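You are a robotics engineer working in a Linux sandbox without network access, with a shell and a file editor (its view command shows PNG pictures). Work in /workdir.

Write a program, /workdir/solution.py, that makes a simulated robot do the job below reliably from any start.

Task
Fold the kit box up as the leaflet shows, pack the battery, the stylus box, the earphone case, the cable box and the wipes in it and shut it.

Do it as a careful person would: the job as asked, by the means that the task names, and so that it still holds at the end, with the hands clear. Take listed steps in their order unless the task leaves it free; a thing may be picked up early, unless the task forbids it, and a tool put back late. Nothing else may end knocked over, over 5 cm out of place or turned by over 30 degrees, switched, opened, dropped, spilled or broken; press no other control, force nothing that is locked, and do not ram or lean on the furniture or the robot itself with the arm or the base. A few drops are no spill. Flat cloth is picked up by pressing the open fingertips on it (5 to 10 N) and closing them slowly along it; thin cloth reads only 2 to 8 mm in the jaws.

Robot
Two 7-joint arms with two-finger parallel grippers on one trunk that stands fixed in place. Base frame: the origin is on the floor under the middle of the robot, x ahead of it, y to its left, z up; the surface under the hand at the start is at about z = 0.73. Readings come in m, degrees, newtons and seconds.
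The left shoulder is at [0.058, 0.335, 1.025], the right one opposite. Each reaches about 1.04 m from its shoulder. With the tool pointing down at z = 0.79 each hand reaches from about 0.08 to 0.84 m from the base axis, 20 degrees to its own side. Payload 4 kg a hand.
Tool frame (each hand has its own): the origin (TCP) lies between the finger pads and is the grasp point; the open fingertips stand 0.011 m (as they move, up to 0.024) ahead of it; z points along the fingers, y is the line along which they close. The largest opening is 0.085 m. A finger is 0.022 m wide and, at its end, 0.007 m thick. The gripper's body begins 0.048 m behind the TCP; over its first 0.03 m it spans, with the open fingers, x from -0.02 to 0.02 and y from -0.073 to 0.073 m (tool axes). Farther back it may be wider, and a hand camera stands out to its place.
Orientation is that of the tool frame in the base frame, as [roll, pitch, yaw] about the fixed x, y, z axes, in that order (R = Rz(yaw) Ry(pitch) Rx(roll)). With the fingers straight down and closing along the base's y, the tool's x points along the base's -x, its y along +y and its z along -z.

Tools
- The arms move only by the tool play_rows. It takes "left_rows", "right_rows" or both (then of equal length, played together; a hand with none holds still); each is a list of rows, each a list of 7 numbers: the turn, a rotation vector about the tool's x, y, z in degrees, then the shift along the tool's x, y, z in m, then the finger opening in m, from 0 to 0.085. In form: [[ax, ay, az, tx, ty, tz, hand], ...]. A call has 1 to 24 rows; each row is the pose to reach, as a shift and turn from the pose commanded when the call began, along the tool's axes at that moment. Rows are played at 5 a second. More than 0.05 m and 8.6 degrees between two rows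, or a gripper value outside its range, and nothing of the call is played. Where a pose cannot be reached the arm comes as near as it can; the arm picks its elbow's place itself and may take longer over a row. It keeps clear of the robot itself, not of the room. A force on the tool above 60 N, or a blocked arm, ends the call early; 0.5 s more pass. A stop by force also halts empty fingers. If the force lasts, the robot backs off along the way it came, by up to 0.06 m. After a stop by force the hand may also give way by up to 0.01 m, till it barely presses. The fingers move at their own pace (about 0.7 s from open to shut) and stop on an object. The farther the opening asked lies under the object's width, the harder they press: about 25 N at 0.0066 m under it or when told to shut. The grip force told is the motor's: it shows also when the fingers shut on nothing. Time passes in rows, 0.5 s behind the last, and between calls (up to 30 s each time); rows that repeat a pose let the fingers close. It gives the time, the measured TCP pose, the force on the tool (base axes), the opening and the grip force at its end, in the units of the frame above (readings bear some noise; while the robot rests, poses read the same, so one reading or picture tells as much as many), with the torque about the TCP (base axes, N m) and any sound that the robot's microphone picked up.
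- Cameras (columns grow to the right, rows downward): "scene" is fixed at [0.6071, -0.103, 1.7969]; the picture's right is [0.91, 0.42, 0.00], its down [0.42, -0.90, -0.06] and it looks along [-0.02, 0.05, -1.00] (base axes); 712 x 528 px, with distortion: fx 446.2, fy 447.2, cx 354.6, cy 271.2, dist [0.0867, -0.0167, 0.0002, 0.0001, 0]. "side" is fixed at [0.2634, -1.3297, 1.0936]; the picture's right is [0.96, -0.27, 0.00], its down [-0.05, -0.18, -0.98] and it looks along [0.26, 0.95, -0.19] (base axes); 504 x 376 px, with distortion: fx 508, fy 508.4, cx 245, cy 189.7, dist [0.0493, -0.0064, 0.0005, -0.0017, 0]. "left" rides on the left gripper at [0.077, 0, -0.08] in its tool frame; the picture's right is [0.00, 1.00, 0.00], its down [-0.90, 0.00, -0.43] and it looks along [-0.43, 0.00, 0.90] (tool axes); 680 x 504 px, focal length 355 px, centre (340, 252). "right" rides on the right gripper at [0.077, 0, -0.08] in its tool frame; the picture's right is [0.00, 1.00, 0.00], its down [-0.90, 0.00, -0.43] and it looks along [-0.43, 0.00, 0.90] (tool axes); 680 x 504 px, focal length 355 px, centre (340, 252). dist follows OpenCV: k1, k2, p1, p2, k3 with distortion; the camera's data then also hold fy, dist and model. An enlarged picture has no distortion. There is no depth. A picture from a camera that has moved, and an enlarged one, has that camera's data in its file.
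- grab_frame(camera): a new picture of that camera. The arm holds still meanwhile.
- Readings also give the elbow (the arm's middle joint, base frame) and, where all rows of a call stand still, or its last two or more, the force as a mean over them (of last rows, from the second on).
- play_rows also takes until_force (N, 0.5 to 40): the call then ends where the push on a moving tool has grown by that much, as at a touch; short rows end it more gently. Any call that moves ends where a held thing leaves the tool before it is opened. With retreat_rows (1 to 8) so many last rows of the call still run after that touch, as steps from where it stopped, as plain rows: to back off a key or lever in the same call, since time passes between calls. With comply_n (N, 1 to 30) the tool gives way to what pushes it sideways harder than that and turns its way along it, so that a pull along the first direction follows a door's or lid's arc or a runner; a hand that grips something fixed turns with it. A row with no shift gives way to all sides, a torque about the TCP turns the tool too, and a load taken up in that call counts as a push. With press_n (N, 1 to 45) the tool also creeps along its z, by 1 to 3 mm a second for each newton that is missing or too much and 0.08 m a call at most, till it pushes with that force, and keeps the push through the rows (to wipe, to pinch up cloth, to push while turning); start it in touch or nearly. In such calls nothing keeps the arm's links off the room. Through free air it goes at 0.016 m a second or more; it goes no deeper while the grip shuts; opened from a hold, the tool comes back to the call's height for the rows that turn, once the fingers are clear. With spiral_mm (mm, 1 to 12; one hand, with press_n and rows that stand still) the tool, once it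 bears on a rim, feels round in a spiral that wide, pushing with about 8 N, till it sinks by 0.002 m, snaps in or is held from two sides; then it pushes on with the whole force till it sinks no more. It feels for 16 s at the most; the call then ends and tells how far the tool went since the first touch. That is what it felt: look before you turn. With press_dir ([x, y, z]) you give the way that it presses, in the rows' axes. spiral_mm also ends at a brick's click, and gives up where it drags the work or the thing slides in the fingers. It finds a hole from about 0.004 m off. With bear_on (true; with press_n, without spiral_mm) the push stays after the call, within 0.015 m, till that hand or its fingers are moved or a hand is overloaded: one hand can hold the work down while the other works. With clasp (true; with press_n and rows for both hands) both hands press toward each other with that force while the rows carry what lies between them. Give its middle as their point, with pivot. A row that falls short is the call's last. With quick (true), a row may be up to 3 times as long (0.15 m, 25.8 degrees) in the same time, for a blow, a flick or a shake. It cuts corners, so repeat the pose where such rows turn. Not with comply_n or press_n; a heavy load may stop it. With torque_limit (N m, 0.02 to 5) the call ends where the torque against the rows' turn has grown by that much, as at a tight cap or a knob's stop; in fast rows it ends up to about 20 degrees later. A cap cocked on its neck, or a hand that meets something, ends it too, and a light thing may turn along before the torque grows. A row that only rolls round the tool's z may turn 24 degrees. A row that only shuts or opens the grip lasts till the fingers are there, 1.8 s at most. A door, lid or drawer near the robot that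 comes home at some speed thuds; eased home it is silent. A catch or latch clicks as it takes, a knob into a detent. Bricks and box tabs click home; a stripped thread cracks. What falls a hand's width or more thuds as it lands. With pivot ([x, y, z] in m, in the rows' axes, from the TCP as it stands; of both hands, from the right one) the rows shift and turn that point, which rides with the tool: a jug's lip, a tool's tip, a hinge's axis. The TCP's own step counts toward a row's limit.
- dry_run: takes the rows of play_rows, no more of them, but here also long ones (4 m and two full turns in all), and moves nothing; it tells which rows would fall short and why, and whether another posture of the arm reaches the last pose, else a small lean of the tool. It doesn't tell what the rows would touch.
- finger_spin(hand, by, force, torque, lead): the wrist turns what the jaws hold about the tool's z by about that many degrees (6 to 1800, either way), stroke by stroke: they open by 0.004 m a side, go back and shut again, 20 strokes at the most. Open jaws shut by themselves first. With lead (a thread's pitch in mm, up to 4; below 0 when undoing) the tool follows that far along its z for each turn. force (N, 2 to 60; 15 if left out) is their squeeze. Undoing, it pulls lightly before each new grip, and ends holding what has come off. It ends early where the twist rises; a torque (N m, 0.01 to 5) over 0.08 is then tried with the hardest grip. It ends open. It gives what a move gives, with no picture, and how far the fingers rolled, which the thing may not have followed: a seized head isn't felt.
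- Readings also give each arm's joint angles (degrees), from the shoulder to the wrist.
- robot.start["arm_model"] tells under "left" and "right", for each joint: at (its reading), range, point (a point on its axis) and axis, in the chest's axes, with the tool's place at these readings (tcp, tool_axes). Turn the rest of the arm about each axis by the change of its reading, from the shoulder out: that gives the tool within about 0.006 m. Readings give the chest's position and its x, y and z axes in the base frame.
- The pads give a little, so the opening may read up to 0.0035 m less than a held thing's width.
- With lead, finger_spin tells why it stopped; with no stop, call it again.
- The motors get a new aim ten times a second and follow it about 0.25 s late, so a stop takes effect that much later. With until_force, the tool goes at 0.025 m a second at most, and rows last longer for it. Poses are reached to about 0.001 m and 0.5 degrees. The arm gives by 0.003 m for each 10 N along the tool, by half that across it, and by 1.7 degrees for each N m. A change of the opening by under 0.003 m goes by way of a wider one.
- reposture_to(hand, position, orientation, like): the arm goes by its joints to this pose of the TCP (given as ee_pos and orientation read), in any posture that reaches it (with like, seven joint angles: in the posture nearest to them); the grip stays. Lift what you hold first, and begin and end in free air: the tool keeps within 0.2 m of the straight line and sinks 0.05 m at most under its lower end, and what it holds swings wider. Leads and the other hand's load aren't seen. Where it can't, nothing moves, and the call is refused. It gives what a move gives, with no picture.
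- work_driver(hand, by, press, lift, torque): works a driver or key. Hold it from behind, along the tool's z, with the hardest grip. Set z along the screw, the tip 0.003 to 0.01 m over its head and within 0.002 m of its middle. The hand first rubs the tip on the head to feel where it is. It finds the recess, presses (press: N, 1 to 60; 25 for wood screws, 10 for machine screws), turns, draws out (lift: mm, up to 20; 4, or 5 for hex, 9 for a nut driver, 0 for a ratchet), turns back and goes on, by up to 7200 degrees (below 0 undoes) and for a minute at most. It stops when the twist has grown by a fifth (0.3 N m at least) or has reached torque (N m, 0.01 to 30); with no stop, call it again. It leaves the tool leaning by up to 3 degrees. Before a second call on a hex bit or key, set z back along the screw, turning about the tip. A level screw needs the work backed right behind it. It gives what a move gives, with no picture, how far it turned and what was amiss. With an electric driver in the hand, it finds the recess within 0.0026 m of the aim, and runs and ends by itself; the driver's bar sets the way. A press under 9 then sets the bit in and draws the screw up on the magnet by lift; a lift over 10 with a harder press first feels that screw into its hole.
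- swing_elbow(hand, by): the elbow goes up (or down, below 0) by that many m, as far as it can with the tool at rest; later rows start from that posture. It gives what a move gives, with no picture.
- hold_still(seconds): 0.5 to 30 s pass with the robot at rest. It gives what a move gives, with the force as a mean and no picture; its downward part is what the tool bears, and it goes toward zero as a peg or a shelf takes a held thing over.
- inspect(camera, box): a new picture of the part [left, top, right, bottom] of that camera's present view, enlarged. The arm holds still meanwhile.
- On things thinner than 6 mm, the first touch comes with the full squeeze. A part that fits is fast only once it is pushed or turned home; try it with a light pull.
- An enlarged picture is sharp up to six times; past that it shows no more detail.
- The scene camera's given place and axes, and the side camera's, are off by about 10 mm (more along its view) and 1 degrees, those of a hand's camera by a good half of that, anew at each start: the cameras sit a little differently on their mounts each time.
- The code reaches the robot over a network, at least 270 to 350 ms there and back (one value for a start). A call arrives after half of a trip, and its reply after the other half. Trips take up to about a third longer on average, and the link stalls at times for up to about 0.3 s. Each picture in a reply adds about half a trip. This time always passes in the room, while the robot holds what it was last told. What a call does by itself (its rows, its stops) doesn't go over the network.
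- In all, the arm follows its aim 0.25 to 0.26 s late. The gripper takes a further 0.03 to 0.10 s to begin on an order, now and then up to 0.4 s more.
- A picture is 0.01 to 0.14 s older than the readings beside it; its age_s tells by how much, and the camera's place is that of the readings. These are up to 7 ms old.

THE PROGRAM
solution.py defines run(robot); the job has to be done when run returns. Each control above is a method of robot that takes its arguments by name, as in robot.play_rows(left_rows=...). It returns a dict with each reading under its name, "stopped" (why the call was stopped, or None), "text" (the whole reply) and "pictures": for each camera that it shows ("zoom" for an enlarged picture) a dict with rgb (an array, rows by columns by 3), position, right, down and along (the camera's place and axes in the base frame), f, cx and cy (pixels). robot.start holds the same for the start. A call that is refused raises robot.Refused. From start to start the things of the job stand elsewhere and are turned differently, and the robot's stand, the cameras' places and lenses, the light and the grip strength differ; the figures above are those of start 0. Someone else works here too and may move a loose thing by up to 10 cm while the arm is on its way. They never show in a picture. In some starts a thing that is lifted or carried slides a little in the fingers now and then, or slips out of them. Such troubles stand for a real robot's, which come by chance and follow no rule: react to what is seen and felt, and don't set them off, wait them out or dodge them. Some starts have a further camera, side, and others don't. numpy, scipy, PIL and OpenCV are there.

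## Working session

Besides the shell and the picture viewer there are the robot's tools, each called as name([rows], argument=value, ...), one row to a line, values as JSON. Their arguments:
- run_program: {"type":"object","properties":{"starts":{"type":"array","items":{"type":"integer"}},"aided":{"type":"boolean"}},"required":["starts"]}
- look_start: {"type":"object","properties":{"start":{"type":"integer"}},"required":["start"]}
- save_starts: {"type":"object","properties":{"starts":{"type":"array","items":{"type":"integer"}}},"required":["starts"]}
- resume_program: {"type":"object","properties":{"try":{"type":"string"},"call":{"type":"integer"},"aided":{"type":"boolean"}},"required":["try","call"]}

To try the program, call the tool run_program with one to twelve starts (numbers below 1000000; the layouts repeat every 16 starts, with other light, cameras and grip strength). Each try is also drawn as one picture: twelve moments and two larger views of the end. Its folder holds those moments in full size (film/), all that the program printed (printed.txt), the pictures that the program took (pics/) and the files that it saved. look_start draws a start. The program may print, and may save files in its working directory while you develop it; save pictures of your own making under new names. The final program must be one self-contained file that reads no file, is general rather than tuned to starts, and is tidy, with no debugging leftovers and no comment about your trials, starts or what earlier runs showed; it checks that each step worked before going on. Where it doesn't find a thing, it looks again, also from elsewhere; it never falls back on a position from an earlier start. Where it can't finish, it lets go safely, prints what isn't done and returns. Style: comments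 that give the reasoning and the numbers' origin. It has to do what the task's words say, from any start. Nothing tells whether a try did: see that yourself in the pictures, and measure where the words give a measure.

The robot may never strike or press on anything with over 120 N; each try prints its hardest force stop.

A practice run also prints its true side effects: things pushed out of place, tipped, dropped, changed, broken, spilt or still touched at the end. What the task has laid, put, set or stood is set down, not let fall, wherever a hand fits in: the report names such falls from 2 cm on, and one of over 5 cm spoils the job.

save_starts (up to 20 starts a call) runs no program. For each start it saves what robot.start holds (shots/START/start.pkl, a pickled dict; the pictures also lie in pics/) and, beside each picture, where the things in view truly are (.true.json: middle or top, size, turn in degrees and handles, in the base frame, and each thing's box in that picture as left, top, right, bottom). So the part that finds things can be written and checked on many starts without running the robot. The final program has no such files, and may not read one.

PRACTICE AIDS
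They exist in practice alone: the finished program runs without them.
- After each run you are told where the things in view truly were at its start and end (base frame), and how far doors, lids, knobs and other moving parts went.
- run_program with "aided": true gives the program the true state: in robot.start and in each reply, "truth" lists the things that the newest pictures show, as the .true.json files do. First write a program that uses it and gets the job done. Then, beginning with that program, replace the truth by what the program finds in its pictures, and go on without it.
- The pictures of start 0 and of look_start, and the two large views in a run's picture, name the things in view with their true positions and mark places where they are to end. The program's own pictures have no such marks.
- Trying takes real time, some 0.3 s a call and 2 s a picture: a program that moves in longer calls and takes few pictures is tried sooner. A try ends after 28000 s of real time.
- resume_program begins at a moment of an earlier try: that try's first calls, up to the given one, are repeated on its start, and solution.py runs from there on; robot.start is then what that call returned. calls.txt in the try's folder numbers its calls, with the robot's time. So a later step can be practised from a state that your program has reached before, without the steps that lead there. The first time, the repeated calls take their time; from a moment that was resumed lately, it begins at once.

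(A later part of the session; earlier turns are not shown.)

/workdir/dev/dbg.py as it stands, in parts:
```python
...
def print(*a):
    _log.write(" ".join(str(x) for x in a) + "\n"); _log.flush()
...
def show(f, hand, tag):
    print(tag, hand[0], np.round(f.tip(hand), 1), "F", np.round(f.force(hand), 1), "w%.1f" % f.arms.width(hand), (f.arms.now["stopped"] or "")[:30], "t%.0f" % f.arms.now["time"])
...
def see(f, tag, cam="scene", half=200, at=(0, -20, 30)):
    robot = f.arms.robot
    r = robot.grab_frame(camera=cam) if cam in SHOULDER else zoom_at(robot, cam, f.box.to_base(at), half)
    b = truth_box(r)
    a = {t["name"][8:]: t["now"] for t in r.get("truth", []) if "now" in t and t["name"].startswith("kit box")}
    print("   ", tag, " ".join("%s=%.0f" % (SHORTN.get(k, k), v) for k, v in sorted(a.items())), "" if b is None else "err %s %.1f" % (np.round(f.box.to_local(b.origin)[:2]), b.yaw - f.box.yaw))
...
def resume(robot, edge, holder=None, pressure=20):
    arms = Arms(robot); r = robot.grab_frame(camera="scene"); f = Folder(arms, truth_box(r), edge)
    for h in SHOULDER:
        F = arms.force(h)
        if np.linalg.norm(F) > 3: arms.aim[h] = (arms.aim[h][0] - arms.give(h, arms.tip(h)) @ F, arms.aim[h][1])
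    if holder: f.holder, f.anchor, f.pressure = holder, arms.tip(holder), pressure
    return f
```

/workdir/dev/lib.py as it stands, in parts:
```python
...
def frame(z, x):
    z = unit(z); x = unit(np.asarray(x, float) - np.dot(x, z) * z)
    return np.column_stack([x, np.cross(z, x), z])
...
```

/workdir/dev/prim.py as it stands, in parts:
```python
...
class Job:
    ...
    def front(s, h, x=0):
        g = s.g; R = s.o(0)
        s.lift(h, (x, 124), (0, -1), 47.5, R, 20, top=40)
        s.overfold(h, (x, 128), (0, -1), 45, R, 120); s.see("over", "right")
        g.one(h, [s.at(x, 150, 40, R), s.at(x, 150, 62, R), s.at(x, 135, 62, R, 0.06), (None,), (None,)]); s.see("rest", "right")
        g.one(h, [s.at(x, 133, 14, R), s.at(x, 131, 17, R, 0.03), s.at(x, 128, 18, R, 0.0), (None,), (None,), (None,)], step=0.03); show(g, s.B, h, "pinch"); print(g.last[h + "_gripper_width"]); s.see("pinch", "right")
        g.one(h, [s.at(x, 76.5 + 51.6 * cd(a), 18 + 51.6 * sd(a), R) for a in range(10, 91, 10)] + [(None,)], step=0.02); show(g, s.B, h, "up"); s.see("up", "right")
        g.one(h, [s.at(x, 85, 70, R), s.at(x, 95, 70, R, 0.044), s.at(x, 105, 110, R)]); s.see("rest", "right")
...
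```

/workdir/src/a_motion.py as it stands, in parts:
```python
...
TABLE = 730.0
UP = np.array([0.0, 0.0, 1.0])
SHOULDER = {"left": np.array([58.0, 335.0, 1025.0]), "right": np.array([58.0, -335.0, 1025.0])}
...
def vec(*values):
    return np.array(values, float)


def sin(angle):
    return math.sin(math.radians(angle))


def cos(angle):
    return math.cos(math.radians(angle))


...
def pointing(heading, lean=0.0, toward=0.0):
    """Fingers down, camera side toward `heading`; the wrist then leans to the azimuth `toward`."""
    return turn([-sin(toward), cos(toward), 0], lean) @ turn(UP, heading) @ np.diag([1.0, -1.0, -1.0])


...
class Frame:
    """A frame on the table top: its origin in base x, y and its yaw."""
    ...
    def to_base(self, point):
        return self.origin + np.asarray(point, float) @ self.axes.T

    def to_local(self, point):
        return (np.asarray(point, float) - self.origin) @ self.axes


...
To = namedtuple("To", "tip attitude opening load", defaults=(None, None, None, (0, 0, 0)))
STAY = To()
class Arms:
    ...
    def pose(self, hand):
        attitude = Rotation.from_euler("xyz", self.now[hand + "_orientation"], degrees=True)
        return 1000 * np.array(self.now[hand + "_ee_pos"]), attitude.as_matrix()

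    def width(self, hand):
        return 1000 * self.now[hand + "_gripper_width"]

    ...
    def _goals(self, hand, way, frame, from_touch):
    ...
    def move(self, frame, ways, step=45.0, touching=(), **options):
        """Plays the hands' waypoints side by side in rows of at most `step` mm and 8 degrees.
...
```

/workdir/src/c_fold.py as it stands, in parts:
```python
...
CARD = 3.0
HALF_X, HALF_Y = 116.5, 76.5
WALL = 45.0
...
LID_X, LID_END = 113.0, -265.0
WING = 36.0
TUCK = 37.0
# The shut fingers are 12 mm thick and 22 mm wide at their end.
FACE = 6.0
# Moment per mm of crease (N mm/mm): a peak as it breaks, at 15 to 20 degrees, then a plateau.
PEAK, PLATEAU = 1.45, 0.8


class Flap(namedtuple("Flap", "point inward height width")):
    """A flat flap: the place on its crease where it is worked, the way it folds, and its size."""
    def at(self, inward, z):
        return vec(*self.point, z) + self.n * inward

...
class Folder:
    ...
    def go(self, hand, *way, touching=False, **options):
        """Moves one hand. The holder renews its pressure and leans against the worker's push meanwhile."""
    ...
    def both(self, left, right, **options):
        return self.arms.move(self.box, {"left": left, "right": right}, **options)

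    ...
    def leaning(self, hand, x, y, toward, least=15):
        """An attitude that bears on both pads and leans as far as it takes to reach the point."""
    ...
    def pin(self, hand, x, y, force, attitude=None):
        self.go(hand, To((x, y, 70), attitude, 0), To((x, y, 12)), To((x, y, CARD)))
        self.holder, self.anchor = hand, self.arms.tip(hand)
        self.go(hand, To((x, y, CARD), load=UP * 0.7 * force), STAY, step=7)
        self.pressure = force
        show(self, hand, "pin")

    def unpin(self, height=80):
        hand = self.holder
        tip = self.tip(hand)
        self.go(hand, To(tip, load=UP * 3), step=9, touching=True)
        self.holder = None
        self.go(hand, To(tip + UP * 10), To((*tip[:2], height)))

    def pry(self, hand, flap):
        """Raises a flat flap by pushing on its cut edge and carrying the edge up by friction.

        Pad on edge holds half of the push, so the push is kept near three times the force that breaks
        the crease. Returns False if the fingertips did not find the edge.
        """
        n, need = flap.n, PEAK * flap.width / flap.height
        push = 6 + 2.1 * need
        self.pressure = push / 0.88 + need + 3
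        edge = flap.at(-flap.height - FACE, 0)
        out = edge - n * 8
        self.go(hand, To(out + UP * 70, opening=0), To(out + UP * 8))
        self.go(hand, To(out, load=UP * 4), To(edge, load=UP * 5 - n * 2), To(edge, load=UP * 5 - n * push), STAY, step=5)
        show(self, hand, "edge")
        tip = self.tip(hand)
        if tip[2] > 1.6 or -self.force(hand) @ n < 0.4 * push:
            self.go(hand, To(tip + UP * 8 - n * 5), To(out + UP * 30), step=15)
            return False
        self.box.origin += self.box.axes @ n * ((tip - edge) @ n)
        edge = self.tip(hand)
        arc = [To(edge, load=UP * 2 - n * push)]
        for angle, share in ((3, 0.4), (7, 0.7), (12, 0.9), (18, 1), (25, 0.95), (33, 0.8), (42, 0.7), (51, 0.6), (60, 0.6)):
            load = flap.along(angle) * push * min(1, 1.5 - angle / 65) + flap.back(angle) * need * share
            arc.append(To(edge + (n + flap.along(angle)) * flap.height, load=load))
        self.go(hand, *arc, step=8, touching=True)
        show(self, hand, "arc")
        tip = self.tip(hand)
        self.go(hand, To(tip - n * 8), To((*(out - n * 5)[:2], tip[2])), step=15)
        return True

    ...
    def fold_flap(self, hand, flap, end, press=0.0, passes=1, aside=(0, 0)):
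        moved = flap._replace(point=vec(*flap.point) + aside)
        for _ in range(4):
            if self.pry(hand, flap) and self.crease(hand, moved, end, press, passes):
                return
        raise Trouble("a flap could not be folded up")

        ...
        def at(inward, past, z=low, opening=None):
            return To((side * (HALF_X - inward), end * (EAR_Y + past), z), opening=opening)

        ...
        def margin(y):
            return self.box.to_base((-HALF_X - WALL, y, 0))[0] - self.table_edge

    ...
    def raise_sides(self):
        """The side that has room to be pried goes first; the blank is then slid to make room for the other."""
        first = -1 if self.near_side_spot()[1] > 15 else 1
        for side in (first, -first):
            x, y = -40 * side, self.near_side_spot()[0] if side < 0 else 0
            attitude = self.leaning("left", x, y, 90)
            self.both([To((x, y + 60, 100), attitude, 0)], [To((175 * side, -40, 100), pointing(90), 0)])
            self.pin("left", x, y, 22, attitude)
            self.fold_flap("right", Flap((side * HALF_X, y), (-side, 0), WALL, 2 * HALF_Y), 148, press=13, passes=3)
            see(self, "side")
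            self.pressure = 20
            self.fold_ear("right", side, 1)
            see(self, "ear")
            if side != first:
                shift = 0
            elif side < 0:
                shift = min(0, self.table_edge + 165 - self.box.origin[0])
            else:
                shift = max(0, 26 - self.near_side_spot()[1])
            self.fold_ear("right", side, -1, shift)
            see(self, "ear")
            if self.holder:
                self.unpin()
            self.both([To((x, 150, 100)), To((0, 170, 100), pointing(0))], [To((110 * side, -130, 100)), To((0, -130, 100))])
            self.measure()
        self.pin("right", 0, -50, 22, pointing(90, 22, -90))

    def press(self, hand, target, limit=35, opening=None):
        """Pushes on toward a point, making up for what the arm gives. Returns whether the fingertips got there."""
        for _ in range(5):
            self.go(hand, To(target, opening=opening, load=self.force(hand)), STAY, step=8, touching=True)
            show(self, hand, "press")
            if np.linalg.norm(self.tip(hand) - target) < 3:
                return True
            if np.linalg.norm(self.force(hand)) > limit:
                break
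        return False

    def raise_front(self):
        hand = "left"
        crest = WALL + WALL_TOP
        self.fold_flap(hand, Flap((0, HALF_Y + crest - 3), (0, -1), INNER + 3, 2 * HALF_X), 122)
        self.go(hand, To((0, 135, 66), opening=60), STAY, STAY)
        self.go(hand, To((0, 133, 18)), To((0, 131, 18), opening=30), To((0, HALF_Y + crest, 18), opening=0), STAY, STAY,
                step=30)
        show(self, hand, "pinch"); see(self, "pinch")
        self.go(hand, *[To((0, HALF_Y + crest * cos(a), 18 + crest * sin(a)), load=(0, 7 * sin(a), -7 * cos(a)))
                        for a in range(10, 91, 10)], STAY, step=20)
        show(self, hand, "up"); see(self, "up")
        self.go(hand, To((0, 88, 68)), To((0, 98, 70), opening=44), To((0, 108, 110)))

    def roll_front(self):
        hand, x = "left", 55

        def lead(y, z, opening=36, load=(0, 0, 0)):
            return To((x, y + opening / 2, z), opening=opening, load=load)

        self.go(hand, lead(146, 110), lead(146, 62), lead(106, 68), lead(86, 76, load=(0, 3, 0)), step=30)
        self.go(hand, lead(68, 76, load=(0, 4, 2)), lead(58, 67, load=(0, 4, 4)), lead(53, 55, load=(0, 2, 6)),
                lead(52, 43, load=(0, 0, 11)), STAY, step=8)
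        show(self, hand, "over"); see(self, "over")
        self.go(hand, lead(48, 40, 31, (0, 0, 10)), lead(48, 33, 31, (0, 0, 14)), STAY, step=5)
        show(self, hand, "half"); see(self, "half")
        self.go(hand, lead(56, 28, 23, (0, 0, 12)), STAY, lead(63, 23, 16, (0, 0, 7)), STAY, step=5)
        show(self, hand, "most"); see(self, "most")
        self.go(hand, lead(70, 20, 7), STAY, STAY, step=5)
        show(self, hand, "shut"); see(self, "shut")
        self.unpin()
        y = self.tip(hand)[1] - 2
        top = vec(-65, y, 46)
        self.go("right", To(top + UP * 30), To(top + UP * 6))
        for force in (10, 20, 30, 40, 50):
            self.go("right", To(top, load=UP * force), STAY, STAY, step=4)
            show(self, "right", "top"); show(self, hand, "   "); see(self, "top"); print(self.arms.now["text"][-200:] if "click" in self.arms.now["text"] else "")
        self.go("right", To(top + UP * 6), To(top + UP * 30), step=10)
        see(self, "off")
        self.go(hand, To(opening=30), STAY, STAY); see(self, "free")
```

resume_program(try="runs/022_start12", call=67, aided=true)

```text
start 12: the program ran to its end; ended at 196 s after 17 calls; force stops 0; side effects: kit box front is still touched; kit box inner is still touched; picture: runs/023_start12/film.png
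truly, at the start (base frame, m): kit box middle [0.6, -0.242, 0.731], turned -177.0 degrees; battery middle [0.477, -0.01, 0.739], turned -114.0 degrees; kit box inside top [0.6, -0.243, 0.733], turned -177.0 degrees; stylus box middle [0.503, 0.081, 0.738], turned 108.0 degrees; earphone case middle [0.752, -0.057, 0.739], turned -101.0 degrees; cable box middle [0.63, 0.084, 0.739], turned 135.0 degrees; wipes middle [0.746, 0.072, 0.738], turned 4.0 degrees; grey castor wheel middle [0.483, 0.158, 0.739], turned -90.0 degrees; castor body middle [0.624, 0.218, 0.757], turned -90.0 degrees; grey castor wheel middle [0.483, 0.242, 0.739], turned -90.0 degrees; body rest middle [0.63, 0.218, 0.745], turned -90.0 degrees; castor stem middle [0.483, 0.315, 0.758], turned -90.0 degrees; kit box right side middle [0.461, -0.249, 0.731], turned to 0.0 degrees (shut 90.0, open 0.0); kit box right back ear middle [0.467, -0.348, 0.731], turned to 0.0 degrees (shut 90.0, open 0.0); brake disc middle [0.467, 0.358, 0.752], turned -90.0 degrees; kit box right front ear middle [0.456, -0.147, 0.731], turned to -0.0 degrees (shut 90.0, open 0.0)
truly, at the end (base frame, m): kit box middle [0.561, -0.238, 0.732], turned -178.0 degrees; battery middle [0.477, -0.01, 0.739], turned -114.0 degrees; kit box inside top [0.561, -0.24, 0.733], turned -178.0 degrees; stylus box middle [0.503, 0.081, 0.738], turned 108.0 degrees; earphone case middle [0.752, -0.057, 0.739], turned -101.0 degrees; cable box middle [0.63, 0.084, 0.739], turned 135.0 degrees; wipes middle [0.746, 0.072, 0.738], turned 4.0 degrees; kit box left front ear middle [0.647, -0.161, 0.755], turned to 89.9 degrees (shut 90.0, open 0.0); kit box wall top middle [0.558, -0.165, 0.779], turned to 54.3 degrees (shut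 90.0, open 0.0); kit box inner wall middle [0.558, -0.169, 0.758], turned to 121.5 degrees (shut 90.0, open 0.0); kit box front wall middle [0.558, -0.162, 0.754], turned to 90.6 degrees (shut 90.0, open 0.0); kit box right front ear middle [0.469, -0.169, 0.755], turned to 89.9 degrees (shut 90.0, open 0.0); kit box left side middle [0.678, -0.233, 0.754], turned to 87.6 degrees (shut 90.0, open 0.0); kit box right side middle [0.444, -0.243, 0.754], turned to 87.6 degrees (shut 90.0, open 0.0); kit box right back ear middle [0.472, -0.31, 0.755], turned to 101.0 degrees (shut 90.0, open 0.0); kit box left back ear middle [0.656, -0.304, 0.756], turned to 96.5 degrees (shut 90.0, open 0.0)
truly, parts that move: kit box right side turns from 90 (shut) to 0 (open) degrees: 0 at the start, 0 to 145.8 on the way, 87.6 at the end; kit box right back ear turns from 90 (shut) to 0 (open) degrees: 0 at the start, -25.1 to 172 on the way, 101 at the end; kit box right front ear turns from 90 (shut) to 0 (open) degrees: -0 at the start, -25.2 to 172 on the way, 89.9 at the end; kit box front wall turns from 90 (shut) to 0 (open) degrees: -0 at the start, -0.1 to 90.6 on the way, 90.6 at the end; kit box wall top turns from 90 (shut) to 0 (open) degrees: -0 at the start, -0 to 54.3 on the way, 54.3 at the end; kit box inner wall turns from 90 (shut) to 0 (open) degrees: 0 at the start, -5.4 to 125.4 on the way, 121.5 at the end; kit box left front ear turns from 90 (shut) to 0 (open) degrees: -0 at the start, -23.9 to 172 on the way, 89.9 at the end; kit box left side turns from 90 (shut) to 0 (open) degrees: 0 at the start, 0 to 145.6 on the way, 87.6 at the end
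```

```bash
cd /workdir && dev/last
```

```text
== runs/023_start12
over l [56.6 66.8 48.9] F [ 2.7 -3.5 10.5] w36.8  t180
    over FW=84 IW=80 LBE=97 LFE=99 LS=81 RBE=101 RS=81 WT=21 err [-1.  0.] 0.0
STOP stopped in row 5 (left hand): the held thing left the tool; the commanded pose is now the measured one
half l [55.  64.  31.2] F [-0.3  0.4  1.4] w31.4 stopped in row 5 (left hand):  t183
    half FW=88 IW=108 LBE=97 LFE=90 LS=85 RBE=101 RS=84 WT=20 err [-0.  1.] 0.0
most l [55.2 67.6 28.1] F [ 1.5 -4.5  9.1] w21.5  t187
    most FW=90 IW=123 LBE=96 LFE=90 LS=86 RBE=101 RS=86 WT=27 err [1. 1.] -0.8
shut l [55.2 70.6 26.5] F [-1.7 -2.   7.4] w14.2  t189
    shut FW=90 IW=124 LBE=96 LFE=90 LS=87 RBE=101 RS=87 WT=42 err [1. 0.] -0.8
TROUBLE right hand out of reach, approached as far as the arm canrow 4 (row 4: the arm would meet the other arm; short by 0.034 m and 0.0 degrees)
```

```bash
cd /workdir && python3 - <<'E'
p='src/c_fold.py'; s=open(p).read()
s=s.replace('hand, x = "left", 55','hand, x = "left", -65')
s=s.replace('''        top = vec(-65, y, 46)
''','''        top = vec(85, y, 46)
        for xx in (45, 60, 75, 90, 100):
            for lean in (10, 22, 32):
                print(xx, lean, dry(self, "right", To((xx, y, 46), pointing(90, lean, -90))))
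''')
s=s.replace('''        self.go(hand, lead(70, 20, 7), STAY, STAY, step=5)
''','''        self.go(hand, lead(70, 22, 5), STAY, STAY, step=5)
''')
open(p,'w').write(s)
E
cat >> dev/dbg.py <<'E'
def dry(f, hand, *way):
    arms = f.arms; keep = arms.wanted[hand]
    goals = arms._goals(hand, way, f.box, False)[1:]; arms.wanted[hand] = keep
    p0, a0 = arms.aim[hand]
    rows = [[*Rotation.from_matrix(a0.T @ a).as_rotvec(degrees=True).tolist(), *(a0.T @ (p - p0) / 1000).tolist(), o / 1000] for p, a, o in goals]
    return arms.robot.dry_run(**{hand + "_rows": rows})["text"][:160].replace("\n", " | ")
E
cat > dev/e8.py <<'E'
def job(robot):
    f = resume(robot, 399, "right", 22); f.arms.opening["left"] = 44
    f.arms.wanted = {"left": f.box.axes @ pointing(0), "right": f.box.axes @ pointing(90, 22, -90)}
    f.go("left", To((-30, 200, 110), pointing(-90)), To((-65, 180, 110), pointing(180)))
    f.roll_front()
E
dev/mk e8
```

```text
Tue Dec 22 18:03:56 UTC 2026
```

resume_program(try="runs/022_start12", call=67, aided=true)

```text
start 12: the program ran to its end; ended at 226 s after 54 calls; force stops 0; side effects: kit box inner is still touched; picture: runs/024_start12/film.png
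truly, at the start (base frame, m): kit box middle [0.6, -0.242, 0.731], turned -177.0 degrees; battery middle [0.477, -0.01, 0.739], turned -114.0 degrees; kit box inside top [0.6, -0.243, 0.733], turned -177.0 degrees; stylus box middle [0.503, 0.081, 0.738], turned 108.0 degrees; earphone case middle [0.752, -0.057, 0.739], turned -101.0 degrees; cable box middle [0.63, 0.084, 0.739], turned 135.0 degrees; wipes middle [0.746, 0.072, 0.738], turned 4.0 degrees; grey castor wheel middle [0.483, 0.158, 0.739], turned -90.0 degrees; castor body middle [0.624, 0.218, 0.757], turned -90.0 degrees; grey castor wheel middle [0.483, 0.242, 0.739], turned -90.0 degrees; body rest middle [0.63, 0.218, 0.745], turned -90.0 degrees; castor stem middle [0.483, 0.315, 0.758], turned -90.0 degrees; kit box right side middle [0.461, -0.249, 0.731], turned to 0.0 degrees (shut 90.0, open 0.0); kit box right back ear middle [0.467, -0.348, 0.731], turned to 0.0 degrees (shut 90.0, open 0.0); brake disc middle [0.467, 0.358, 0.752], turned -90.0 degrees; kit box right front ear middle [0.456, -0.147, 0.731], turned to -0.0 degrees (shut 90.0, open 0.0)
truly, at the end (base frame, m): kit box middle [0.562, -0.235, 0.731], turned -177.0 degrees; battery middle [0.477, -0.01, 0.739], turned -114.0 degrees; kit box inside top [0.562, -0.237, 0.733], turned -177.0 degrees; stylus box middle [0.503, 0.081, 0.738], turned 108.0 degrees; earphone case middle [0.752, -0.057, 0.739], turned -101.0 degrees; cable box middle [0.63, 0.084, 0.739], turned 135.0 degrees; wipes middle [0.746, 0.072, 0.738], turned 4.0 degrees; kit box right front ear middle [0.47, -0.166, 0.755], turned to 89.2 degrees (shut 90.0, open 0.0); kit box wall top middle [0.559, -0.158, 0.779], turned to 49.0 degrees (shut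 90.0, open 0.0); kit box inner wall middle [0.559, -0.175, 0.764], turned to 94.7 degrees (shut 90.0, open 0.0); kit box front wall middle [0.558, -0.157, 0.754], turned to 86.5 degrees (shut 90.0, open 0.0); kit box left front ear middle [0.648, -0.157, 0.755], turned to 89.2 degrees (shut 90.0, open 0.0); kit box right side middle [0.445, -0.241, 0.754], turned to 87.5 degrees (shut 90.0, open 0.0); kit box left side middle [0.68, -0.229, 0.754], turned to 87.5 degrees (shut 90.0, open 0.0); kit box right back ear middle [0.473, -0.308, 0.755], turned to 100.9 degrees (shut 90.0, open 0.0); kit box left back ear middle [0.658, -0.301, 0.755], turned to 96.5 degrees (shut 90.0, open 0.0)
truly, parts that move: kit box right side turns from 90 (shut) to 0 (open) degrees: 0 at the start, 0 to 88.2 on the way, 87.5 at the end; kit box right back ear turns from 90 (shut) to 0 (open) degrees: 0 at the start, 0 to 101 on the way, 100.9 at the end; kit box right front ear turns from 90 (shut) to 0 (open) degrees: -0 at the start, -0 to 99 on the way, 89.2 at the end; kit box back wall turns from 90 (shut) to 0 (open) degrees: 0.5 at the start, 0.1 to 0.5 on the way, 0.1 at the end; kit box inner wall turns from 90 (shut) to 0 (open) degrees: 18 at the start, 18 to 125.7 on the way, 94.7 at the end; kit box wall top turns from 90 (shut) to 0 (open) degrees: 10 at the start, 10 to 67.2 on the way, 49 at the end; kit box left back ear turns from 90 (shut) to 0 (open) degrees: 96.6 at the start, 96.5 to 96.6 on the way, 96.5 at the end; kit box front wall turns from 90 (shut) to 0 (open) degrees: 44.4 at the start, 44.4 to 90.6 on the way, 86.5 at the end
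```

```bash
cd /workdir && dev/last
```

```text
== runs/024_start12
over l [-63.1  67.3  48.7] F [ 1.9 -3.5 13.9] w36.9  t184
    over FW=84 IW=81 LBE=97 LS=82 RBE=101 RFE=99 RS=81 WT=21 err [-0. -0.] 0.0
half l [-64.9  63.9  29.4] F [ 0.5 -1.2  4.4] w31.3  t187
    half FW=88 IW=111 LBE=97 LS=85 RBE=101 RFE=89 RS=85 WT=22 err [-1. -0.] 0.0
most l [-65.   67.7  27.1] F [ 0.2 -4.4 10.2] w20.1  t190
    most FW=90 IW=125 LBE=97 LS=86 RBE=101 RFE=90 RS=86 WT=27 err [-1. -0.] 0.0
shut l [-65.1  70.   26.3] F [-1.6 -1.9  3.8] w14.4  t193
    shut FW=90 IW=124 LBE=97 LS=87 RBE=101 RFE=90 RS=87 WT=42 err [-1. -0.] 0.0
45 10 every row is in reach
45 22 every row is in reach
45 32 every row is in reach
60 10 every row is in reach
60 22 every row is in reach
60 32 every row is in reach
75 10 every row is in reach
75 22 every row is in reach
75 32 every row is in reach
90 10 every row is in reach
90 22 every row is in reach
90 32 every row is in reach
100 10 every row is in reach
100 22 every row is in reach
100 32 every row is in reach
top r [89.1 70.6 46.5] F [ 1.7 -1.6  8. ] w0.2  t207
    l [-64.2  73.   25.2] F [-1.7  1.1  2.5] w9.4  t207
    top FW=91 IW=120 LBE=96 LFE=90 LS=88 RBE=101 RFE=90 RS=88 WT=59 err [ 1. -1.] 0.0

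top r [89.1 70.8 46.4] F [ 3.  -0.9 16.7] w0.2  t210
    l [-64.2  73.1  25.1] F [-2.2 -0.7  1.8] w9.4  t210
    top FW=91 IW=120 LBE=96 LFE=90 LS=88 RBE=101 RFE=90 RS=88 WT=60 err [ 1. -1.] 0.0

top r [88.8 70.4 45.8] F [ 4.5  0.3 25.5] w0.2  t212
    l [-64.1  73.1  25.1] F [-2.8 -0.4  0.8] w9.4  t212
    top FW=90 IW=119 LBE=96 LFE=90 LS=88 RBE=101 RFE=90 RS=88 WT=60 err [ 1. -1.] 0.0

top r [88.5 69.9 45.5] F [ 5.5  0.2 33. ] w0.2  t215
    l [-64.2  73.2  25. ] F [-2.3 -0.3  0.9] w9.4  t215
    top FW=90 IW=119 LBE=96 LFE=90 LS=88 RBE=101 RFE=90 RS=88 WT=61 err [-0. -1.] 0.0

top r [88.4 69.8 45. ] F [ 6.3 -1.  41.6] w0.2  t218
    l [-64.3  73.3  24.7] F [-1.8  0.1  0.5] w9.4  t218
    top FW=90 IW=114 LBE=96 LFE=90 LS=88 RBE=101 RFE=90 RS=88 WT=66 err [-0. -1.] 0.0

    off FW=90 IW=113 LBE=96 LFE=90 LS=88 RBE=101 RFE=90 RS=88 WT=67 err [ 1. -1.] 0.0
    free FW=86 IW=95 LBE=96 LFE=89 LS=88 RBE=101 RFE=89 RS=88 WT=49 err [1. 3.] 0.0
```

```bash
cd /workdir && sed -n '1,3p;66,80p' runs/024_start12/calls.txt; python3 - <<'E'
p='src/c_fold.py'; s=open(p).read()
a=s.index('        top = vec(85, y, 46)')
s=s[:a]+'''        top = vec(60, y, 46)
        self.go("right", To(top + UP * 30), To(top + UP * 6), To(top, load=UP * 15), STAY)
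        self.go(hand, To((x, 73, 24), opening=9), STAY, STAY)
        show(self, "right", "top"); show(self, hand, "   ")
        for force in (45, 52, 56):
            tip = self.tip("right")
            self.both([To(self.tip(hand) - UP * 4, load=UP * 8), STAY, STAY, STAY], [To((60, tip[1] - 0.5, tip[2]), load=UP * force), STAY, STAY, STAY], step=5, touching=("left", "right"))
            show(self, "right", "top"); show(self, hand, "   "); see(self, "top")
        self.go("right", To(top + UP * 6), To(top + UP * 30), step=10)
        self.go(hand, To(opening=30), STAY, To((x, 73, 100))); see(self, "free")
'''
s=s.replace('; see(self, "over")','').replace('; see(self, "half")','').replace('; see(self, "most")','').replace('; see(self, "shut")','')
open(p,'w').write(s)
E
dev/mk e8
```

```text
1 9.4 s reposture_to
2 18.6 s reposture_to
3 21.9 s play_rows
66 170.9 s inspect
67 172.6 s play_rows
68 172.9 s grab_frame
69 178.9 s play_rows
70 181.0 s play_rows
71 184.1 s play_rows
72 184.4 s grab_frame
73 184.9 s inspect
74 187.0 s play_rows
75 187.3 s grab_frame
76 187.9 s inspect
77 189.8 s play_rows
78 190.3 s grab_frame
79 190.9 s inspect
80 192.6 s play_rows
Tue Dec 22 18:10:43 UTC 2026
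```

resume_program(try="runs/022_start12", call=67, aided=true)

```text
start 12: the program ran to its end; ended at 214 s after 24 calls; force stops 0; side effects: none; picture: runs/025_start12/film.png
truly, at the start (base frame, m): kit box middle [0.6, -0.242, 0.731], turned -177.0 degrees; battery middle [0.477, -0.01, 0.739], turned -114.0 degrees; kit box inside top [0.6, -0.243, 0.733], turned -177.0 degrees; stylus box middle [0.503, 0.081, 0.738], turned 108.0 degrees; earphone case middle [0.752, -0.057, 0.739], turned -101.0 degrees; cable box middle [0.63, 0.084, 0.739], turned 135.0 degrees; wipes middle [0.746, 0.072, 0.738], turned 4.0 degrees; grey castor wheel middle [0.483, 0.158, 0.739], turned -90.0 degrees; castor body middle [0.624, 0.218, 0.757], turned -90.0 degrees; grey castor wheel middle [0.483, 0.242, 0.739], turned -90.0 degrees; body rest middle [0.63, 0.218, 0.745], turned -90.0 degrees; castor stem middle [0.483, 0.315, 0.758], turned -90.0 degrees; kit box right side middle [0.461, -0.249, 0.731], turned to 0.0 degrees (shut 90.0, open 0.0); kit box right back ear middle [0.467, -0.348, 0.731], turned to 0.0 degrees (shut 90.0, open 0.0); brake disc middle [0.467, 0.358, 0.752], turned -90.0 degrees; kit box right front ear middle [0.456, -0.147, 0.731], turned to -0.0 degrees (shut 90.0, open 0.0)
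truly, at the end (base frame, m): kit box middle [0.561, -0.236, 0.732], turned -177.0 degrees; battery middle [0.477, -0.01, 0.739], turned -114.0 degrees; kit box inside top [0.561, -0.237, 0.733], turned -177.0 degrees; stylus box middle [0.503, 0.081, 0.738], turned 108.0 degrees; earphone case middle [0.752, -0.057, 0.739], turned -101.0 degrees; cable box middle [0.63, 0.084, 0.739], turned 135.0 degrees; wipes middle [0.746, 0.072, 0.738], turned 4.0 degrees; kit box left front ear middle [0.645, -0.158, 0.754], turned to 89.6 degrees (shut 90.0, open 0.0); kit box wall top middle [0.557, -0.162, 0.776], turned to 93.0 degrees (shut 90.0, open 0.0); kit box inner wall middle [0.557, -0.166, 0.754], turned to 86.0 degrees (shut 90.0, open 0.0); kit box front wall middle [0.557, -0.159, 0.754], turned to 89.4 degrees (shut 90.0, open 0.0); kit box right front ear middle [0.469, -0.166, 0.754], turned to 89.6 degrees (shut 90.0, open 0.0); kit box left side middle [0.677, -0.23, 0.754], turned to 89.8 degrees (shut 90.0, open 0.0); kit box right side middle [0.444, -0.241, 0.754], turned to 89.8 degrees (shut 90.0, open 0.0); kit box left back ear middle [0.655, -0.301, 0.754], turned to 96.5 degrees (shut 90.0, open 0.0); kit box right back ear middle [0.472, -0.308, 0.754], turned to 100.9 degrees (shut 90.0, open 0.0)
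truly, parts that move: kit box right side turns from 90 (shut) to 0 (open) degrees: 0 at the start, 0 to 89.8 on the way, 89.8 at the end; kit box right back ear turns from 90 (shut) to 0 (open) degrees: 0 at the start, 0 to 101 on the way, 100.9 at the end; kit box right front ear turns from 90 (shut) to 0 (open) degrees: -0 at the start, -0 to 99 on the way, 89.6 at the end; kit box back wall turns from 90 (shut) to 0 (open) degrees: 0.5 at the start, -0 to 0.5 on the way, -0 at the end; kit box inner wall turns from 90 (shut) to 0 (open) degrees: 18 at the start, 18 to 125.6 on the way, 86 at the end; kit box wall top turns from 90 (shut) to 0 (open) degrees: 10 at the start, 10 to 94.6 on the way, 93 at the end; kit box left back ear turns from 90 (shut) to 0 (open) degrees: 96.6 at the start, 96.5 to 96.6 on the way, 96.5 at the end; kit box front wall turns from 90 (shut) to 0 (open) degrees: 44.4 at the start, 44.4 to 90.6 on the way, 89.4 at the end
```

```bash
cd /workdir && dev/last
```

```text
== runs/025_start12
over l [-63.1  67.3  48.7] F [ 1.9 -3.5 13.9] w36.9  t184
half l [-64.6  64.2  29. ] F [ 0.4 -0.8  4.7] w31.3  t186
most l [-64.8  67.8  27.4] F [-0.9 -2.7 10.4] w19.7  t188
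shut l [-64.9  69.7  26.8] F [-2.5 -0.5  5.5] w15.5  t189
top r [64.4 68.7 45.6] F [-0.4 -2.1 13.3] w0.2  t197
    l [-65.   73.7  26. ] F [-2.7  1.4  1.6] w11.3  t197
STOP stopped in row 8 (left hand): the held thing left the tool; the commanded pose is now the measured one
top r [61.5 66.3 43.1] F [-0.4  0.2  1.7] w0.2 stopped in row 8 (left hand):  t199
    l [-65.7  76.   17.7] F [ 0.5 -0.1  3.7] w9.4 stopped in row 8 (left hand):  t199
    top FW=90 IW=111 LBE=96 LFE=90 LS=88 RBE=101 RFE=90 RS=88 WT=68 err [-2.  2.] -0.8
SOUND heard click, click
CLICK ['heard: click, click'] ['text', 'heard']
top r [61.4 64.8 38.9] F [10.2 -1.2 45.8] w0.2  t203
    l [-66.2  76.   12.1] F [ 1.4 -1.3  4.2] w9.4  t203
    top FW=90 IW=86 LBE=96 LFE=90 LS=90 RBE=101 RFE=90 RS=90 WT=94 err [-2.  2.] -0.8
top r [61.2 64.8 38.7] F [ 3.  -0.6 50.7] w0.2  t206
    l [-66.4  76.1   5.8] F [ 0.7 -1.5  3.6] w9.4  t206
    top FW=90 IW=86 LBE=96 LFE=90 LS=90 RBE=101 RFE=90 RS=90 WT=95 err [-2.  2.] -0.8
    free FW=89 IW=86 LBE=96 LFE=90 LS=90 RBE=101 RFE=90 RS=90 WT=93 err [-1.  2.] 0.0
```

```bash
cd /workdir
tail -4 runs/025_start12/calls.txt; python3 - <<'E'
p='src/c_fold.py'; s=open(p).read()
a=s.index('    def press('); b=s.index('    def raise_front')
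s=s[:a]+s[b:]
a=s.index('    def roll_front')
s=s[:a]+'''    def roll_front(self):
        """One finger rolls the inner wall over and down while the other backs the front wall; then they close on it."""
        def lead(y, z, opening=36, load=(0, 0, 0)):
            return To((ROLL_X, y + opening / 2, z), opening=opening, load=load)

        self.go("left", lead(146, 110), lead(146, 62), lead(106, 68), lead(86, 76, load=(0, 3, 0)), step=30)
        self.go("left", lead(68, 76, load=(0, 4, 2)), lead(58, 67, load=(0, 4, 4)), lead(53, 55, load=(0, 2, 6)),
                lead(52, 43, load=(0, 0, 11)), STAY, step=8)
        show(self, "left", "over")
        self.go("left", lead(48, 40, 31, (0, 0, 10)), lead(48, 33, 31, (0, 0, 14)), STAY, step=5)
        show(self, "left", "half")
        self.go("left", lead(56, 28, 23, (0, 0, 12)), STAY, lead(63, 23, 16, (0, 0, 7)), STAY, step=5)
        show(self, "left", "most")
        self.go("left", lead(70, 22, 5), STAY, STAY, step=5)
        show(self, "left", "shut")
        return self.arms.width("left") < 19

    def lock_front(self):
        """Presses the wall's top down till its two tabs click; that takes about 45 N."""
        self.unpin()
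        top = vec(60, 70, 46)
        self.go("right", To(top + UP * 30), To(top + UP * 6), To(top, load=UP * 15), STAY)
        self.go("left", To((ROLL_X, 73, 24), opening=9), STAY, STAY)
        clicks = 0
        for force in (48, 52, 55, 55):
            self.both([To(self.tip("left") - UP * 4, load=UP * 8), STAY, STAY, STAY],
                      [To(self.tip("right") - UP * 3, load=UP * force), STAY, STAY, STAY], step=5, touching=SHOULDER)
            show(self, "right", "top"); show(self, "left", "   ")
            clicks += self.arms.now.get("heard", "").count("click")
            if clicks >= 2:
                break
        self.go("right", To(top + UP * 6), To(top + UP * 50), step=12)
        return clicks >= 2

    def slide(self, place):
        """Slides the box to a new place by its front wall."""
        grip = To((ROLL_X, 73, 22), pointing(-180))
        self.go("left", grip, To(opening=0), STAY)
        self.box = place
        self.go("left", grip, STAY, step=15)
        self.go("left", To(opening=34), To((ROLL_X, 73, 100)))

    def azimuth(self, hand, x, y):
        """The direction from a point of the box to the hand's shoulder, in the box's frame."""
        out = self.box.to_local(SHOULDER[hand])[:2] - (x, y)
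        return math.degrees(math.atan2(out[1], out[0]))

    def crease_lid_flaps(self):
        """Wings and tuck flap are creased while the table backs the lid; laid right over, they spring back to square."""
        for side in (1, -1, 0):
            x, y = (-45 * side, -165) if side else (-10, -185)
            attitude = self.leaning("left", x, y, min(115, self.azimuth("left", x, y)))
            if side:
                flap, heading, aside = Flap((side * LID_X, -185), (-side, 0), WING, 130), 90, (0, -30)
            else:
                flap, heading, aside = Flap((0, LID_END), (0, 1), TUCK, 210), 0, (50, 0)
            self.both([To((x, -40, 110), attitude, 0)], [To((150 * side, -290, 100), pointing(heading), 0)])
            self.pin("left", x, y, 22, attitude)
            self.fold_flap("right", flap, 170, press=12, passes=2, aside=aside)
            see(self, "lid flap", at=(0, -130, 20))
            self.unpin()
            self.both([To((x, -20, 110))], [To((150 * side, -300, 100))])
            self.measure()

    def raise_back(self):
        """Back wall and lid go up as one panel, carried by their far corner like a flap by its edge."""
        self.pin("left", -20, 25, 22, self.leaning("left", -20, 25, 90, least=20))
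        panel = Flap((0, -HALF_Y), (0, 1), -LID_END - HALF_Y + CARD / 2, 2 * HALF_X)
        self.pry("right", panel, leave=False)
        see(self, "pried", at=(0, -130, 20))
        way = [To(panel.at(-panel.height * cos(a) - FACE, panel.height * sin(a) - drop), load=(0, -2, 0))
               for a, drop in ((70, 9), (80, 15), (92, 18))]
        self.go("right", *way, STAY, STAY, step=12)
        show(self, "right", "back"); see(self, "back", at=(0, -130, 20))
        self.go("right", To((0, -170, 150)), To((0, -260, 110)), To((0, -300, 220)), step=25)
        self.unpin(120)
        see(self, "rest", at=(0, -130, 20))

    def shut_lid(self):
        def on(elevation, radius, back=0.0, load=(0, 0, 0)):
            y = -HALF_Y - back + radius * cos(elevation) - CARD / 2 * sin(elevation) - FACE
            return To((35, y, WALL + CARD / 2 + radius * sin(elevation) + CARD / 2 * cos(elevation)), load=load)

        self.both([To((-75, 73, 100), pointing(-180), 34), To((-75, 73, 22)), To(opening=0)],
                  [To((35, -290, 220), pointing(0), 0), To((35, -270, 100))])
        self.go("right", To((35, -210, 115)), To((35, -150, 155)), on(90, 128), on(80, 128), on(72, 127), STAY, step=15)
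        show(self, "right", "e72"); see(self, "e72")
        self.go("left", To(opening=24), To((-75, 76, 60)), To((-75, 115, 62), pointing(-180, 15, 90), 0),
                To((-75, 100, 20), pointing(-180, 30, 90)), To((-75, 87, 20)), step=25)
        see(self, "backed")
        for leg in ([on(60, 124), on(50, 121), on(40, 118)], [on(30, 118, 2), on(20, 118, 4)], [on(10, 118, 4, UP * 2)], [on(3, 118, 2, UP * 3)], [on(0, 120, 0, (0, -2, 8))], [on(0, 120, 0, (0, -4, 20))]):
            self.go("right", *leg, STAY, step=8)
            show(self, "right", "close"); see(self, "close")
        self.go("right", on(2, 120), To((35, 0, 150)), step=12)
        self.go("left", To((-75, 120, 30)), To((-75, 130, 120)))
        see(self, "end")
'''
s=s.replace('''    def pry(self, hand, flap):''','''    def pry(self, hand, flap, leave=True):''')
s=s.replace('''        tip = self.tip(hand)
        self.go(hand, To(tip - n * 8), To((*(out - n * 5)[:2], tip[2])), step=15)
''','''        if leave:
            tip = self.tip(hand)
            self.go(hand, To(tip - n * 8), To((*(out - n * 5)[:2], tip[2])), step=15)
''')
s=s.replace('''FACE = 6.0
''','''FACE = 6.0
# Where the left hand works the front wall: far enough from the middle to leave room for the right hand.
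ROLL_X = -65.0
''')
s=s.replace('''        self.go(hand, To((0, 88, 68)), To((0, 98, 70), opening=44), To((0, 108, 110)))
''','''        self.go(hand, To((0, 88, 68)), To((0, 98, 70), opening=44), To((0, 108, 110)))
''').replace('To((0, 170, 100), pointing(0))','To((0, 170, 100), pointing(-180))')
open(p,'w').write(s)
E
cat > src/d_pack.py <<'E'


# The things to pack, with their width, length and height, and where each goes: the middle in the box's frame
# and the direction of its length. Fingers need 17 mm beside a thing and 29 mm toward a wall, so the long things
# lie along the back, where the wall leans away, and the short ones in a row in front of them, 23 mm apart.
Thing = namedtuple("Thing", "name size place lengthwise")
THINGS = (Thing("battery", (44, 88, 19), (-53, -32), 0),
          Thing("stylus box", (24, 105, 17), (48, -40), 0),
          Thing("earphone case", (42, 52, 19), (-64, 26), 90),
          Thing("cable box", (38, 66, 18), (64, 17), 90),
          Thing("wipes", (40, 56, 17), (0, 25), 90))
# Headings that the last joint allows with some margin.
HEADINGS = {"left": (-205, 105), "right": (-95, 205)}
PARK = {"left": (400, 300, 270), "right": (400, -400, 290)}


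def wrist_span(hand, tip, attitude):
    return np.linalg.norm(tip - 333 * attitude[:, 2] - SHOULDER[hand])


def plan_carry(thing, lying, box):
    """Chooses the hand, its headings at both ends, and the pitch that lets it reach both; the pitch has to be the
    same at both ends for the thing to land flat."""
    plans = []
    start, end = lying.to_base((0, 0, 6)), box.to_base((*thing.place, 9))
    for hand, (low, high) in HEADINGS.items():
        picks = [h for h in lying.yaw + np.arange(-540, 541, 180) if low <= h <= high]
        drops = [h for h in box.yaw + thing.lengthwise + np.arange(-360, 361, 180) if low <= h <= high]
        for pick in picks:
            for drop in drops:
                for pitch in range(-24, 25, 4):
                    spans = [wrist_span(hand, tip, pointing(h, pitch, h + 180)) for tip, h in ((start, pick), (end, drop))]
                    beyond = [max(0, span - 705, 265 - span) for span in spans]
                    cost = 1.5 * beyond[0] + 6 * beyond[1] + abs(pitch) * (1 if pitch > 0 else 1.5) + abs(pick - drop) / 30
                    plans.append((cost + 10 * (hand == "right"), hand, pick, drop, pitch))
    return min(plans)[1:]
E
cat > dev/e9.py <<'E'
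def truth_thing(robot, name):
    for t in robot.grab_frame(camera="scene")["truth"] + robot.start["truth"]:
        if t["name"] == name: return Frame(1000 * t["centre"][0], 1000 * t["centre"][1], t["yaw"] + 90)
def swing(arms, hand, tip, h0, h1, pitch=0, opening=None, start=None):
    start = arms.tip(hand) - UP * TABLE if start is None else start
    n = max(1, math.ceil(abs(h1 - h0) / 90))
    return [To(start + (np.array(tip) - start) * k / n, pointing(h0 + (h1 - h0) * k / n, pitch, h0 + (h1 - h0) * k / n + 180), opening) for k in range(1, n + 1)]
def heading_now(arms, hand):
    a = arms.pose(hand)[1]; h = math.degrees(math.atan2(a[1, 0], a[0, 0])); lo, hi = HEADINGS[hand]
    return min((h - 360, h, h + 360), key=lambda v: abs(v - (lo + hi) / 2))
def pack(f):
    arms, base = f.arms, Frame()
    last = None
    for thing in THINGS:
        lying = truth_thing(arms.robot, thing.name)
        hand, pick, drop, pitch = plan_carry(thing, lying, f.box); print(thing.name, hand, pick, drop, pitch)
        other = "left" if hand == "right" else "right"
        if hand != last: arms.move(base, {other: [To((*arms.tip(other)[:2], 240)), To(PARK[other])], hand: [To((*arms.tip(hand)[:2], 240 if hand == "right" else 120))]})
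        last = hand
        x, y = lying.origin[:2]; w = thing.size[0]
        arms.move(base, {hand: swing(arms, hand, (x, y, 120 if hand == "left" else 200), heading_now(arms, hand), pick, pitch, w + 22) + [To((x, y, 35))]})
        F0 = arms.force(hand)
        arms.move(base, {hand: [To((x, y, 4)), To(opening=w - 8), STAY]}, step=15); print("  grip", arms.width(hand), np.round(arms.tip(hand) - (x, y, TABLE), 1))
        arms.move(base, {hand: [To((x, y, 30)), To((x, y, 90)), STAY, STAY, STAY, STAY]}, step=25); print("  lifted", arms.width(hand), np.round(arms.force(hand), 2))
        p = f.box.to_base((*thing.place, 0)) - UP * TABLE
        arms.move(base, {hand: swing(arms, hand, p + UP * 90, pick, drop, pitch) + [To(p + UP * 55)]})
        arms.move(base, {hand: [To(p + UP * 14), To(p + UP * 7), STAY]}, step=15); print("  down", np.round(f.tip(hand), 1), np.round(f.force(hand), 1))
        arms.move(base, {hand: [To(opening=w + 7), To(p + UP * 30), To(p + UP * 100)]}, step=25)
    arms.move(base, {"left": swing(arms, "left", (f.box.origin[0] - 70, f.box.origin[1] + 200, 150), heading_now(arms, "left"), -180), "right": [To((*arms.tip("right")[:2], 260))] + swing(arms, "right", (f.box.origin[0], f.box.origin[1] - 290, 260), heading_now(arms, "right"), 0, start=vec(*arms.tip("right")[:2], 260))})
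    f.measure()
    for t in arms.robot.grab_frame(camera="scene")["truth"]:
        if t["name"] in [k.name for k in THINGS]: print(t["name"], np.round(f.box.to_local(1000 * np.array(t["centre"]))), t["yaw"], t["tilt"])
def lid_part(f):
    yaw = f.box.yaw; front = f.box.to_base((0, HALF_Y, 0))
    f.go("right", To((60, -120, 110)), To((150, -250, 110), pointing(90)))
    f.slide(Frame(np.clip(480, f.table_edge + 180, f.table_edge + 212), front[1] - HALF_Y + max(0, 45 - abs(yaw)), 0))
    f.go("left", To((0, 100, 110), pointing(-110)))
    f.measure()
    f.crease_lid_flaps(); f.raise_back(); pack(f); f.shut_lid()
def job(robot):
    f = resume(robot, 399); f.arms.opening["left"] = 30
    f.arms.wanted = {"left": f.box.axes @ pointing(-180), "right": f.box.axes @ pointing(90, 22, -90)}
    lid_part(f)
E
dev/mk e9
```

```text
88 210.3 s play_rows
89 212.4 s play_rows
90 212.7 s grab_frame
91 213.2 s inspect
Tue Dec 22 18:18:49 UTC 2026
```

resume_program(try="runs/025_start12", call=89, aided=true)

```text
start 12: the program ran to its end; ended at 353 s after 64 calls; force stops 0; side effects: kit box lid is still touched; picture: runs/026_start12/film.png
truly, at the start (base frame, m): kit box middle [0.6, -0.242, 0.731], turned -177.0 degrees; battery middle [0.477, -0.01, 0.739], turned -114.0 degrees; kit box inside top [0.6, -0.243, 0.733], turned -177.0 degrees; stylus box middle [0.503, 0.081, 0.738], turned 108.0 degrees; earphone case middle [0.752, -0.057, 0.739], turned -101.0 degrees; cable box middle [0.63, 0.084, 0.739], turned 135.0 degrees; wipes middle [0.746, 0.072, 0.738], turned 4.0 degrees; grey castor wheel middle [0.483, 0.158, 0.739], turned -90.0 degrees; castor body middle [0.624, 0.218, 0.757], turned -90.0 degrees; grey castor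 wheel middle [0.483, 0.242, 0.739], turned -90.0 degrees; body rest middle [0.63, 0.218, 0.745], turned -90.0 degrees; castor stem middle [0.483, 0.315, 0.758], turned -90.0 degrees; kit box right side middle [0.461, -0.249, 0.731], turned to 0.0 degrees (shut 90.0, open 0.0); kit box right back ear middle [0.467, -0.348, 0.731], turned to 0.0 degrees (shut 90.0, open 0.0); brake disc middle [0.467, 0.358, 0.752], turned -90.0 degrees; kit box right front ear middle [0.456, -0.147, 0.731], turned to -0.0 degrees (shut 90.0, open 0.0)
truly, at the end (base frame, m): kit box middle [0.581, -0.193, 0.732], turned -179.0 degrees; battery middle [0.477, -0.01, 0.739], turned -114.0 degrees; kit box inside top [0.581, -0.194, 0.733], turned -179.0 degrees; stylus box middle [0.503, 0.081, 0.738], turned 108.0 degrees; earphone case middle [0.752, -0.057, 0.739], turned -101.0 degrees; cable box middle [0.63, 0.084, 0.739], turned 135.0 degrees; wipes middle [0.746, 0.072, 0.738], turned 4.0 degrees; kit box lid middle [0.585, -0.386, 0.731], turned to 0.0 degrees (shut 90.0, open 0.0); kit box lid flap middle [0.587, -0.456, 0.75], turned to 93.3 degrees (shut 90.0, open 0.0); kit box back wall middle [0.583, -0.292, 0.731], turned to -0.0 degrees (shut 90.0, open 0.0); kit box right lid wing middle [0.475, -0.391, 0.749], turned to 95.3 degrees (shut 90.0, open 0.0); kit box left lid wing middle [0.696, -0.386, 0.748], turned to 96.0 degrees (shut 90.0, open 0.0); kit box right back ear middle [0.491, -0.263, 0.754], turned to 100.8 degrees (shut 90.0, open 0.0); kit box left back ear middle [0.674, -0.261, 0.754], turned to 96.4 degrees (shut 90.0, open 0.0); kit box right side middle [0.464, -0.195, 0.754], turned to 89.6 degrees (shut 90.0, open 0.0); kit box left side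 middle [0.698, -0.19, 0.754], turned to 89.6 degrees (shut 90.0, open 0.0)
truly, parts that move: kit box right side turns from 90 (shut) to 0 (open) degrees: 0 at the start, 0 to 89.8 on the way, 89.6 at the end; kit box right back ear turns from 90 (shut) to 0 (open) degrees: 0 at the start, 0 to 101 on the way, 100.8 at the end; kit box right front ear turns from 90 (shut) to 0 (open) degrees: -0 at the start, -0 to 99 on the way, 89.6 at the end; kit box back wall turns from 90 (shut) to 0 (open) degrees: 0.5 at the start, -0.1 to 0.5 on the way, -0 at the end; kit box inner wall turns from 90 (shut) to 0 (open) degrees: 18 at the start, 18 to 125.6 on the way, 88.4 at the end; kit box wall top turns from 90 (shut) to 0 (open) degrees: 10 at the start, 10 to 94.6 on the way, 90.7 at the end; kit box left back ear turns from 90 (shut) to 0 (open) degrees: 96.6 at the start, 96.4 to 96.6 on the way, 96.4 at the end; kit box front wall turns from 90 (shut) to 0 (open) degrees: 44.4 at the start, 44.4 to 90.6 on the way, 89.3 at the end
```

```bash
cd /workdir && dev/last
```

```text
== runs/026_start12
    measure: err [0. 0.] 0.0
pin l [ -44.9 -164.5    2.7] F [ 2.  -1.7  8.9] w0.0  t232
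edge r [ 153.1 -185.1   -0.1] F [19.2 -0.5  2.8] w0.2  t236
arc r [ 139.7 -185.1   29.9] F [ 9.4 -2.6  5.2] w0.2  t239
crease r [  95.5 -214.7    5.1] F [ 1.1 -1.6 11.3] w0.2  t246
    lid flap LBE=96 LW=96 LS=90 RBE=101 RS=90 err [ 2. -1.] 0.0
    measure: err [2. 0.] 0.0
pin l [  45.3 -164.8    2.5] F [ 2.3 -2.7  9.9] w0.0  t266
STOP stopped in row 9 (left hand): the arm was blocked; the commanded pose is now the measured one
edge r [-154.7 -188.1   -0.1] F [-1.9  0.2  0.2] w0.2 stopped in row 9 (left hand):  t272
STOP stopped in row 9 (left hand): the arm was blocked; the commanded pose is now the measured one
edge r [-154.3 -184.9   -0.3] F [-1.8 -0.7  2.2] w0.2 stopped in row 9 (left hand):  t278
edge r [-153.  -184.    -0.2] F [-12.6   1.8   2.1] w0.2  t284
STOP stopped in row 10 (left hand): the arm was blocked; the commanded pose is now the measured one
arc r [-140.3 -184.4   27.3] F [ 0.6 -0.8  0.1] w0.2 stopped in row 10 (left hand): t288
crease r [ -98.9 -214.4    4.2] F [ 2.8 -0.5 13.1] w0.2  t294
    lid flap LBE=96 LW=96 LS=90 RBE=101 RW=95 RS=90 err [-4. -2.] 1.1
    measure: err [-4. -2.] 1.1
pin l [  -7.9 -186.6    2.4] F [ 2.8 -2.9  9.1] w0.0  t314
edge r [  -3.3 -305.8   -0. ] F [  0.1 -18.3   5.8] w0.2  t319
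STOP stopped in row 10 (left hand): the arm was blocked; the commanded pose is now the measured one
arc r [  -2.7 -288.1   30.6] F [-0.5  0.3 -0.9] w0.2 stopped in row 10 (left hand): t322
STOP stopped in row 21 (left hand): the arm was blocked; the commanded pose is now the measured one
crease r [  48.9 -247.3    6.6] F [-2.2 -1.1  3.6] w0.2 stopped in row 21 (left hand): t330
STOP stopped in row 4 (left hand): the arm was blocked; the commanded pose is now the measured one
edge r [  -0.5 -294.7   -0.2] F [-0.1 -5.   8.1] w0.2  t338
STOP stopped in row 4 (left hand): the arm was blocked; the commanded pose is now the measured one
edge r [  -1.3 -289.3   -0.3] F [-0.1 -3.1  7.6] w0.2  t344
STOP stopped in row 4 (left hand): the arm was blocked; the commanded pose is now the measured one
edge r [  -2.2 -291.3    0.2] F [ 1.3 -4.   7.3] w0.2  t351
STOP stopped in row 4 (left hand): the arm was blocked; the commanded pose is now the measured one
TROUBLE a flap could not be folded up
```

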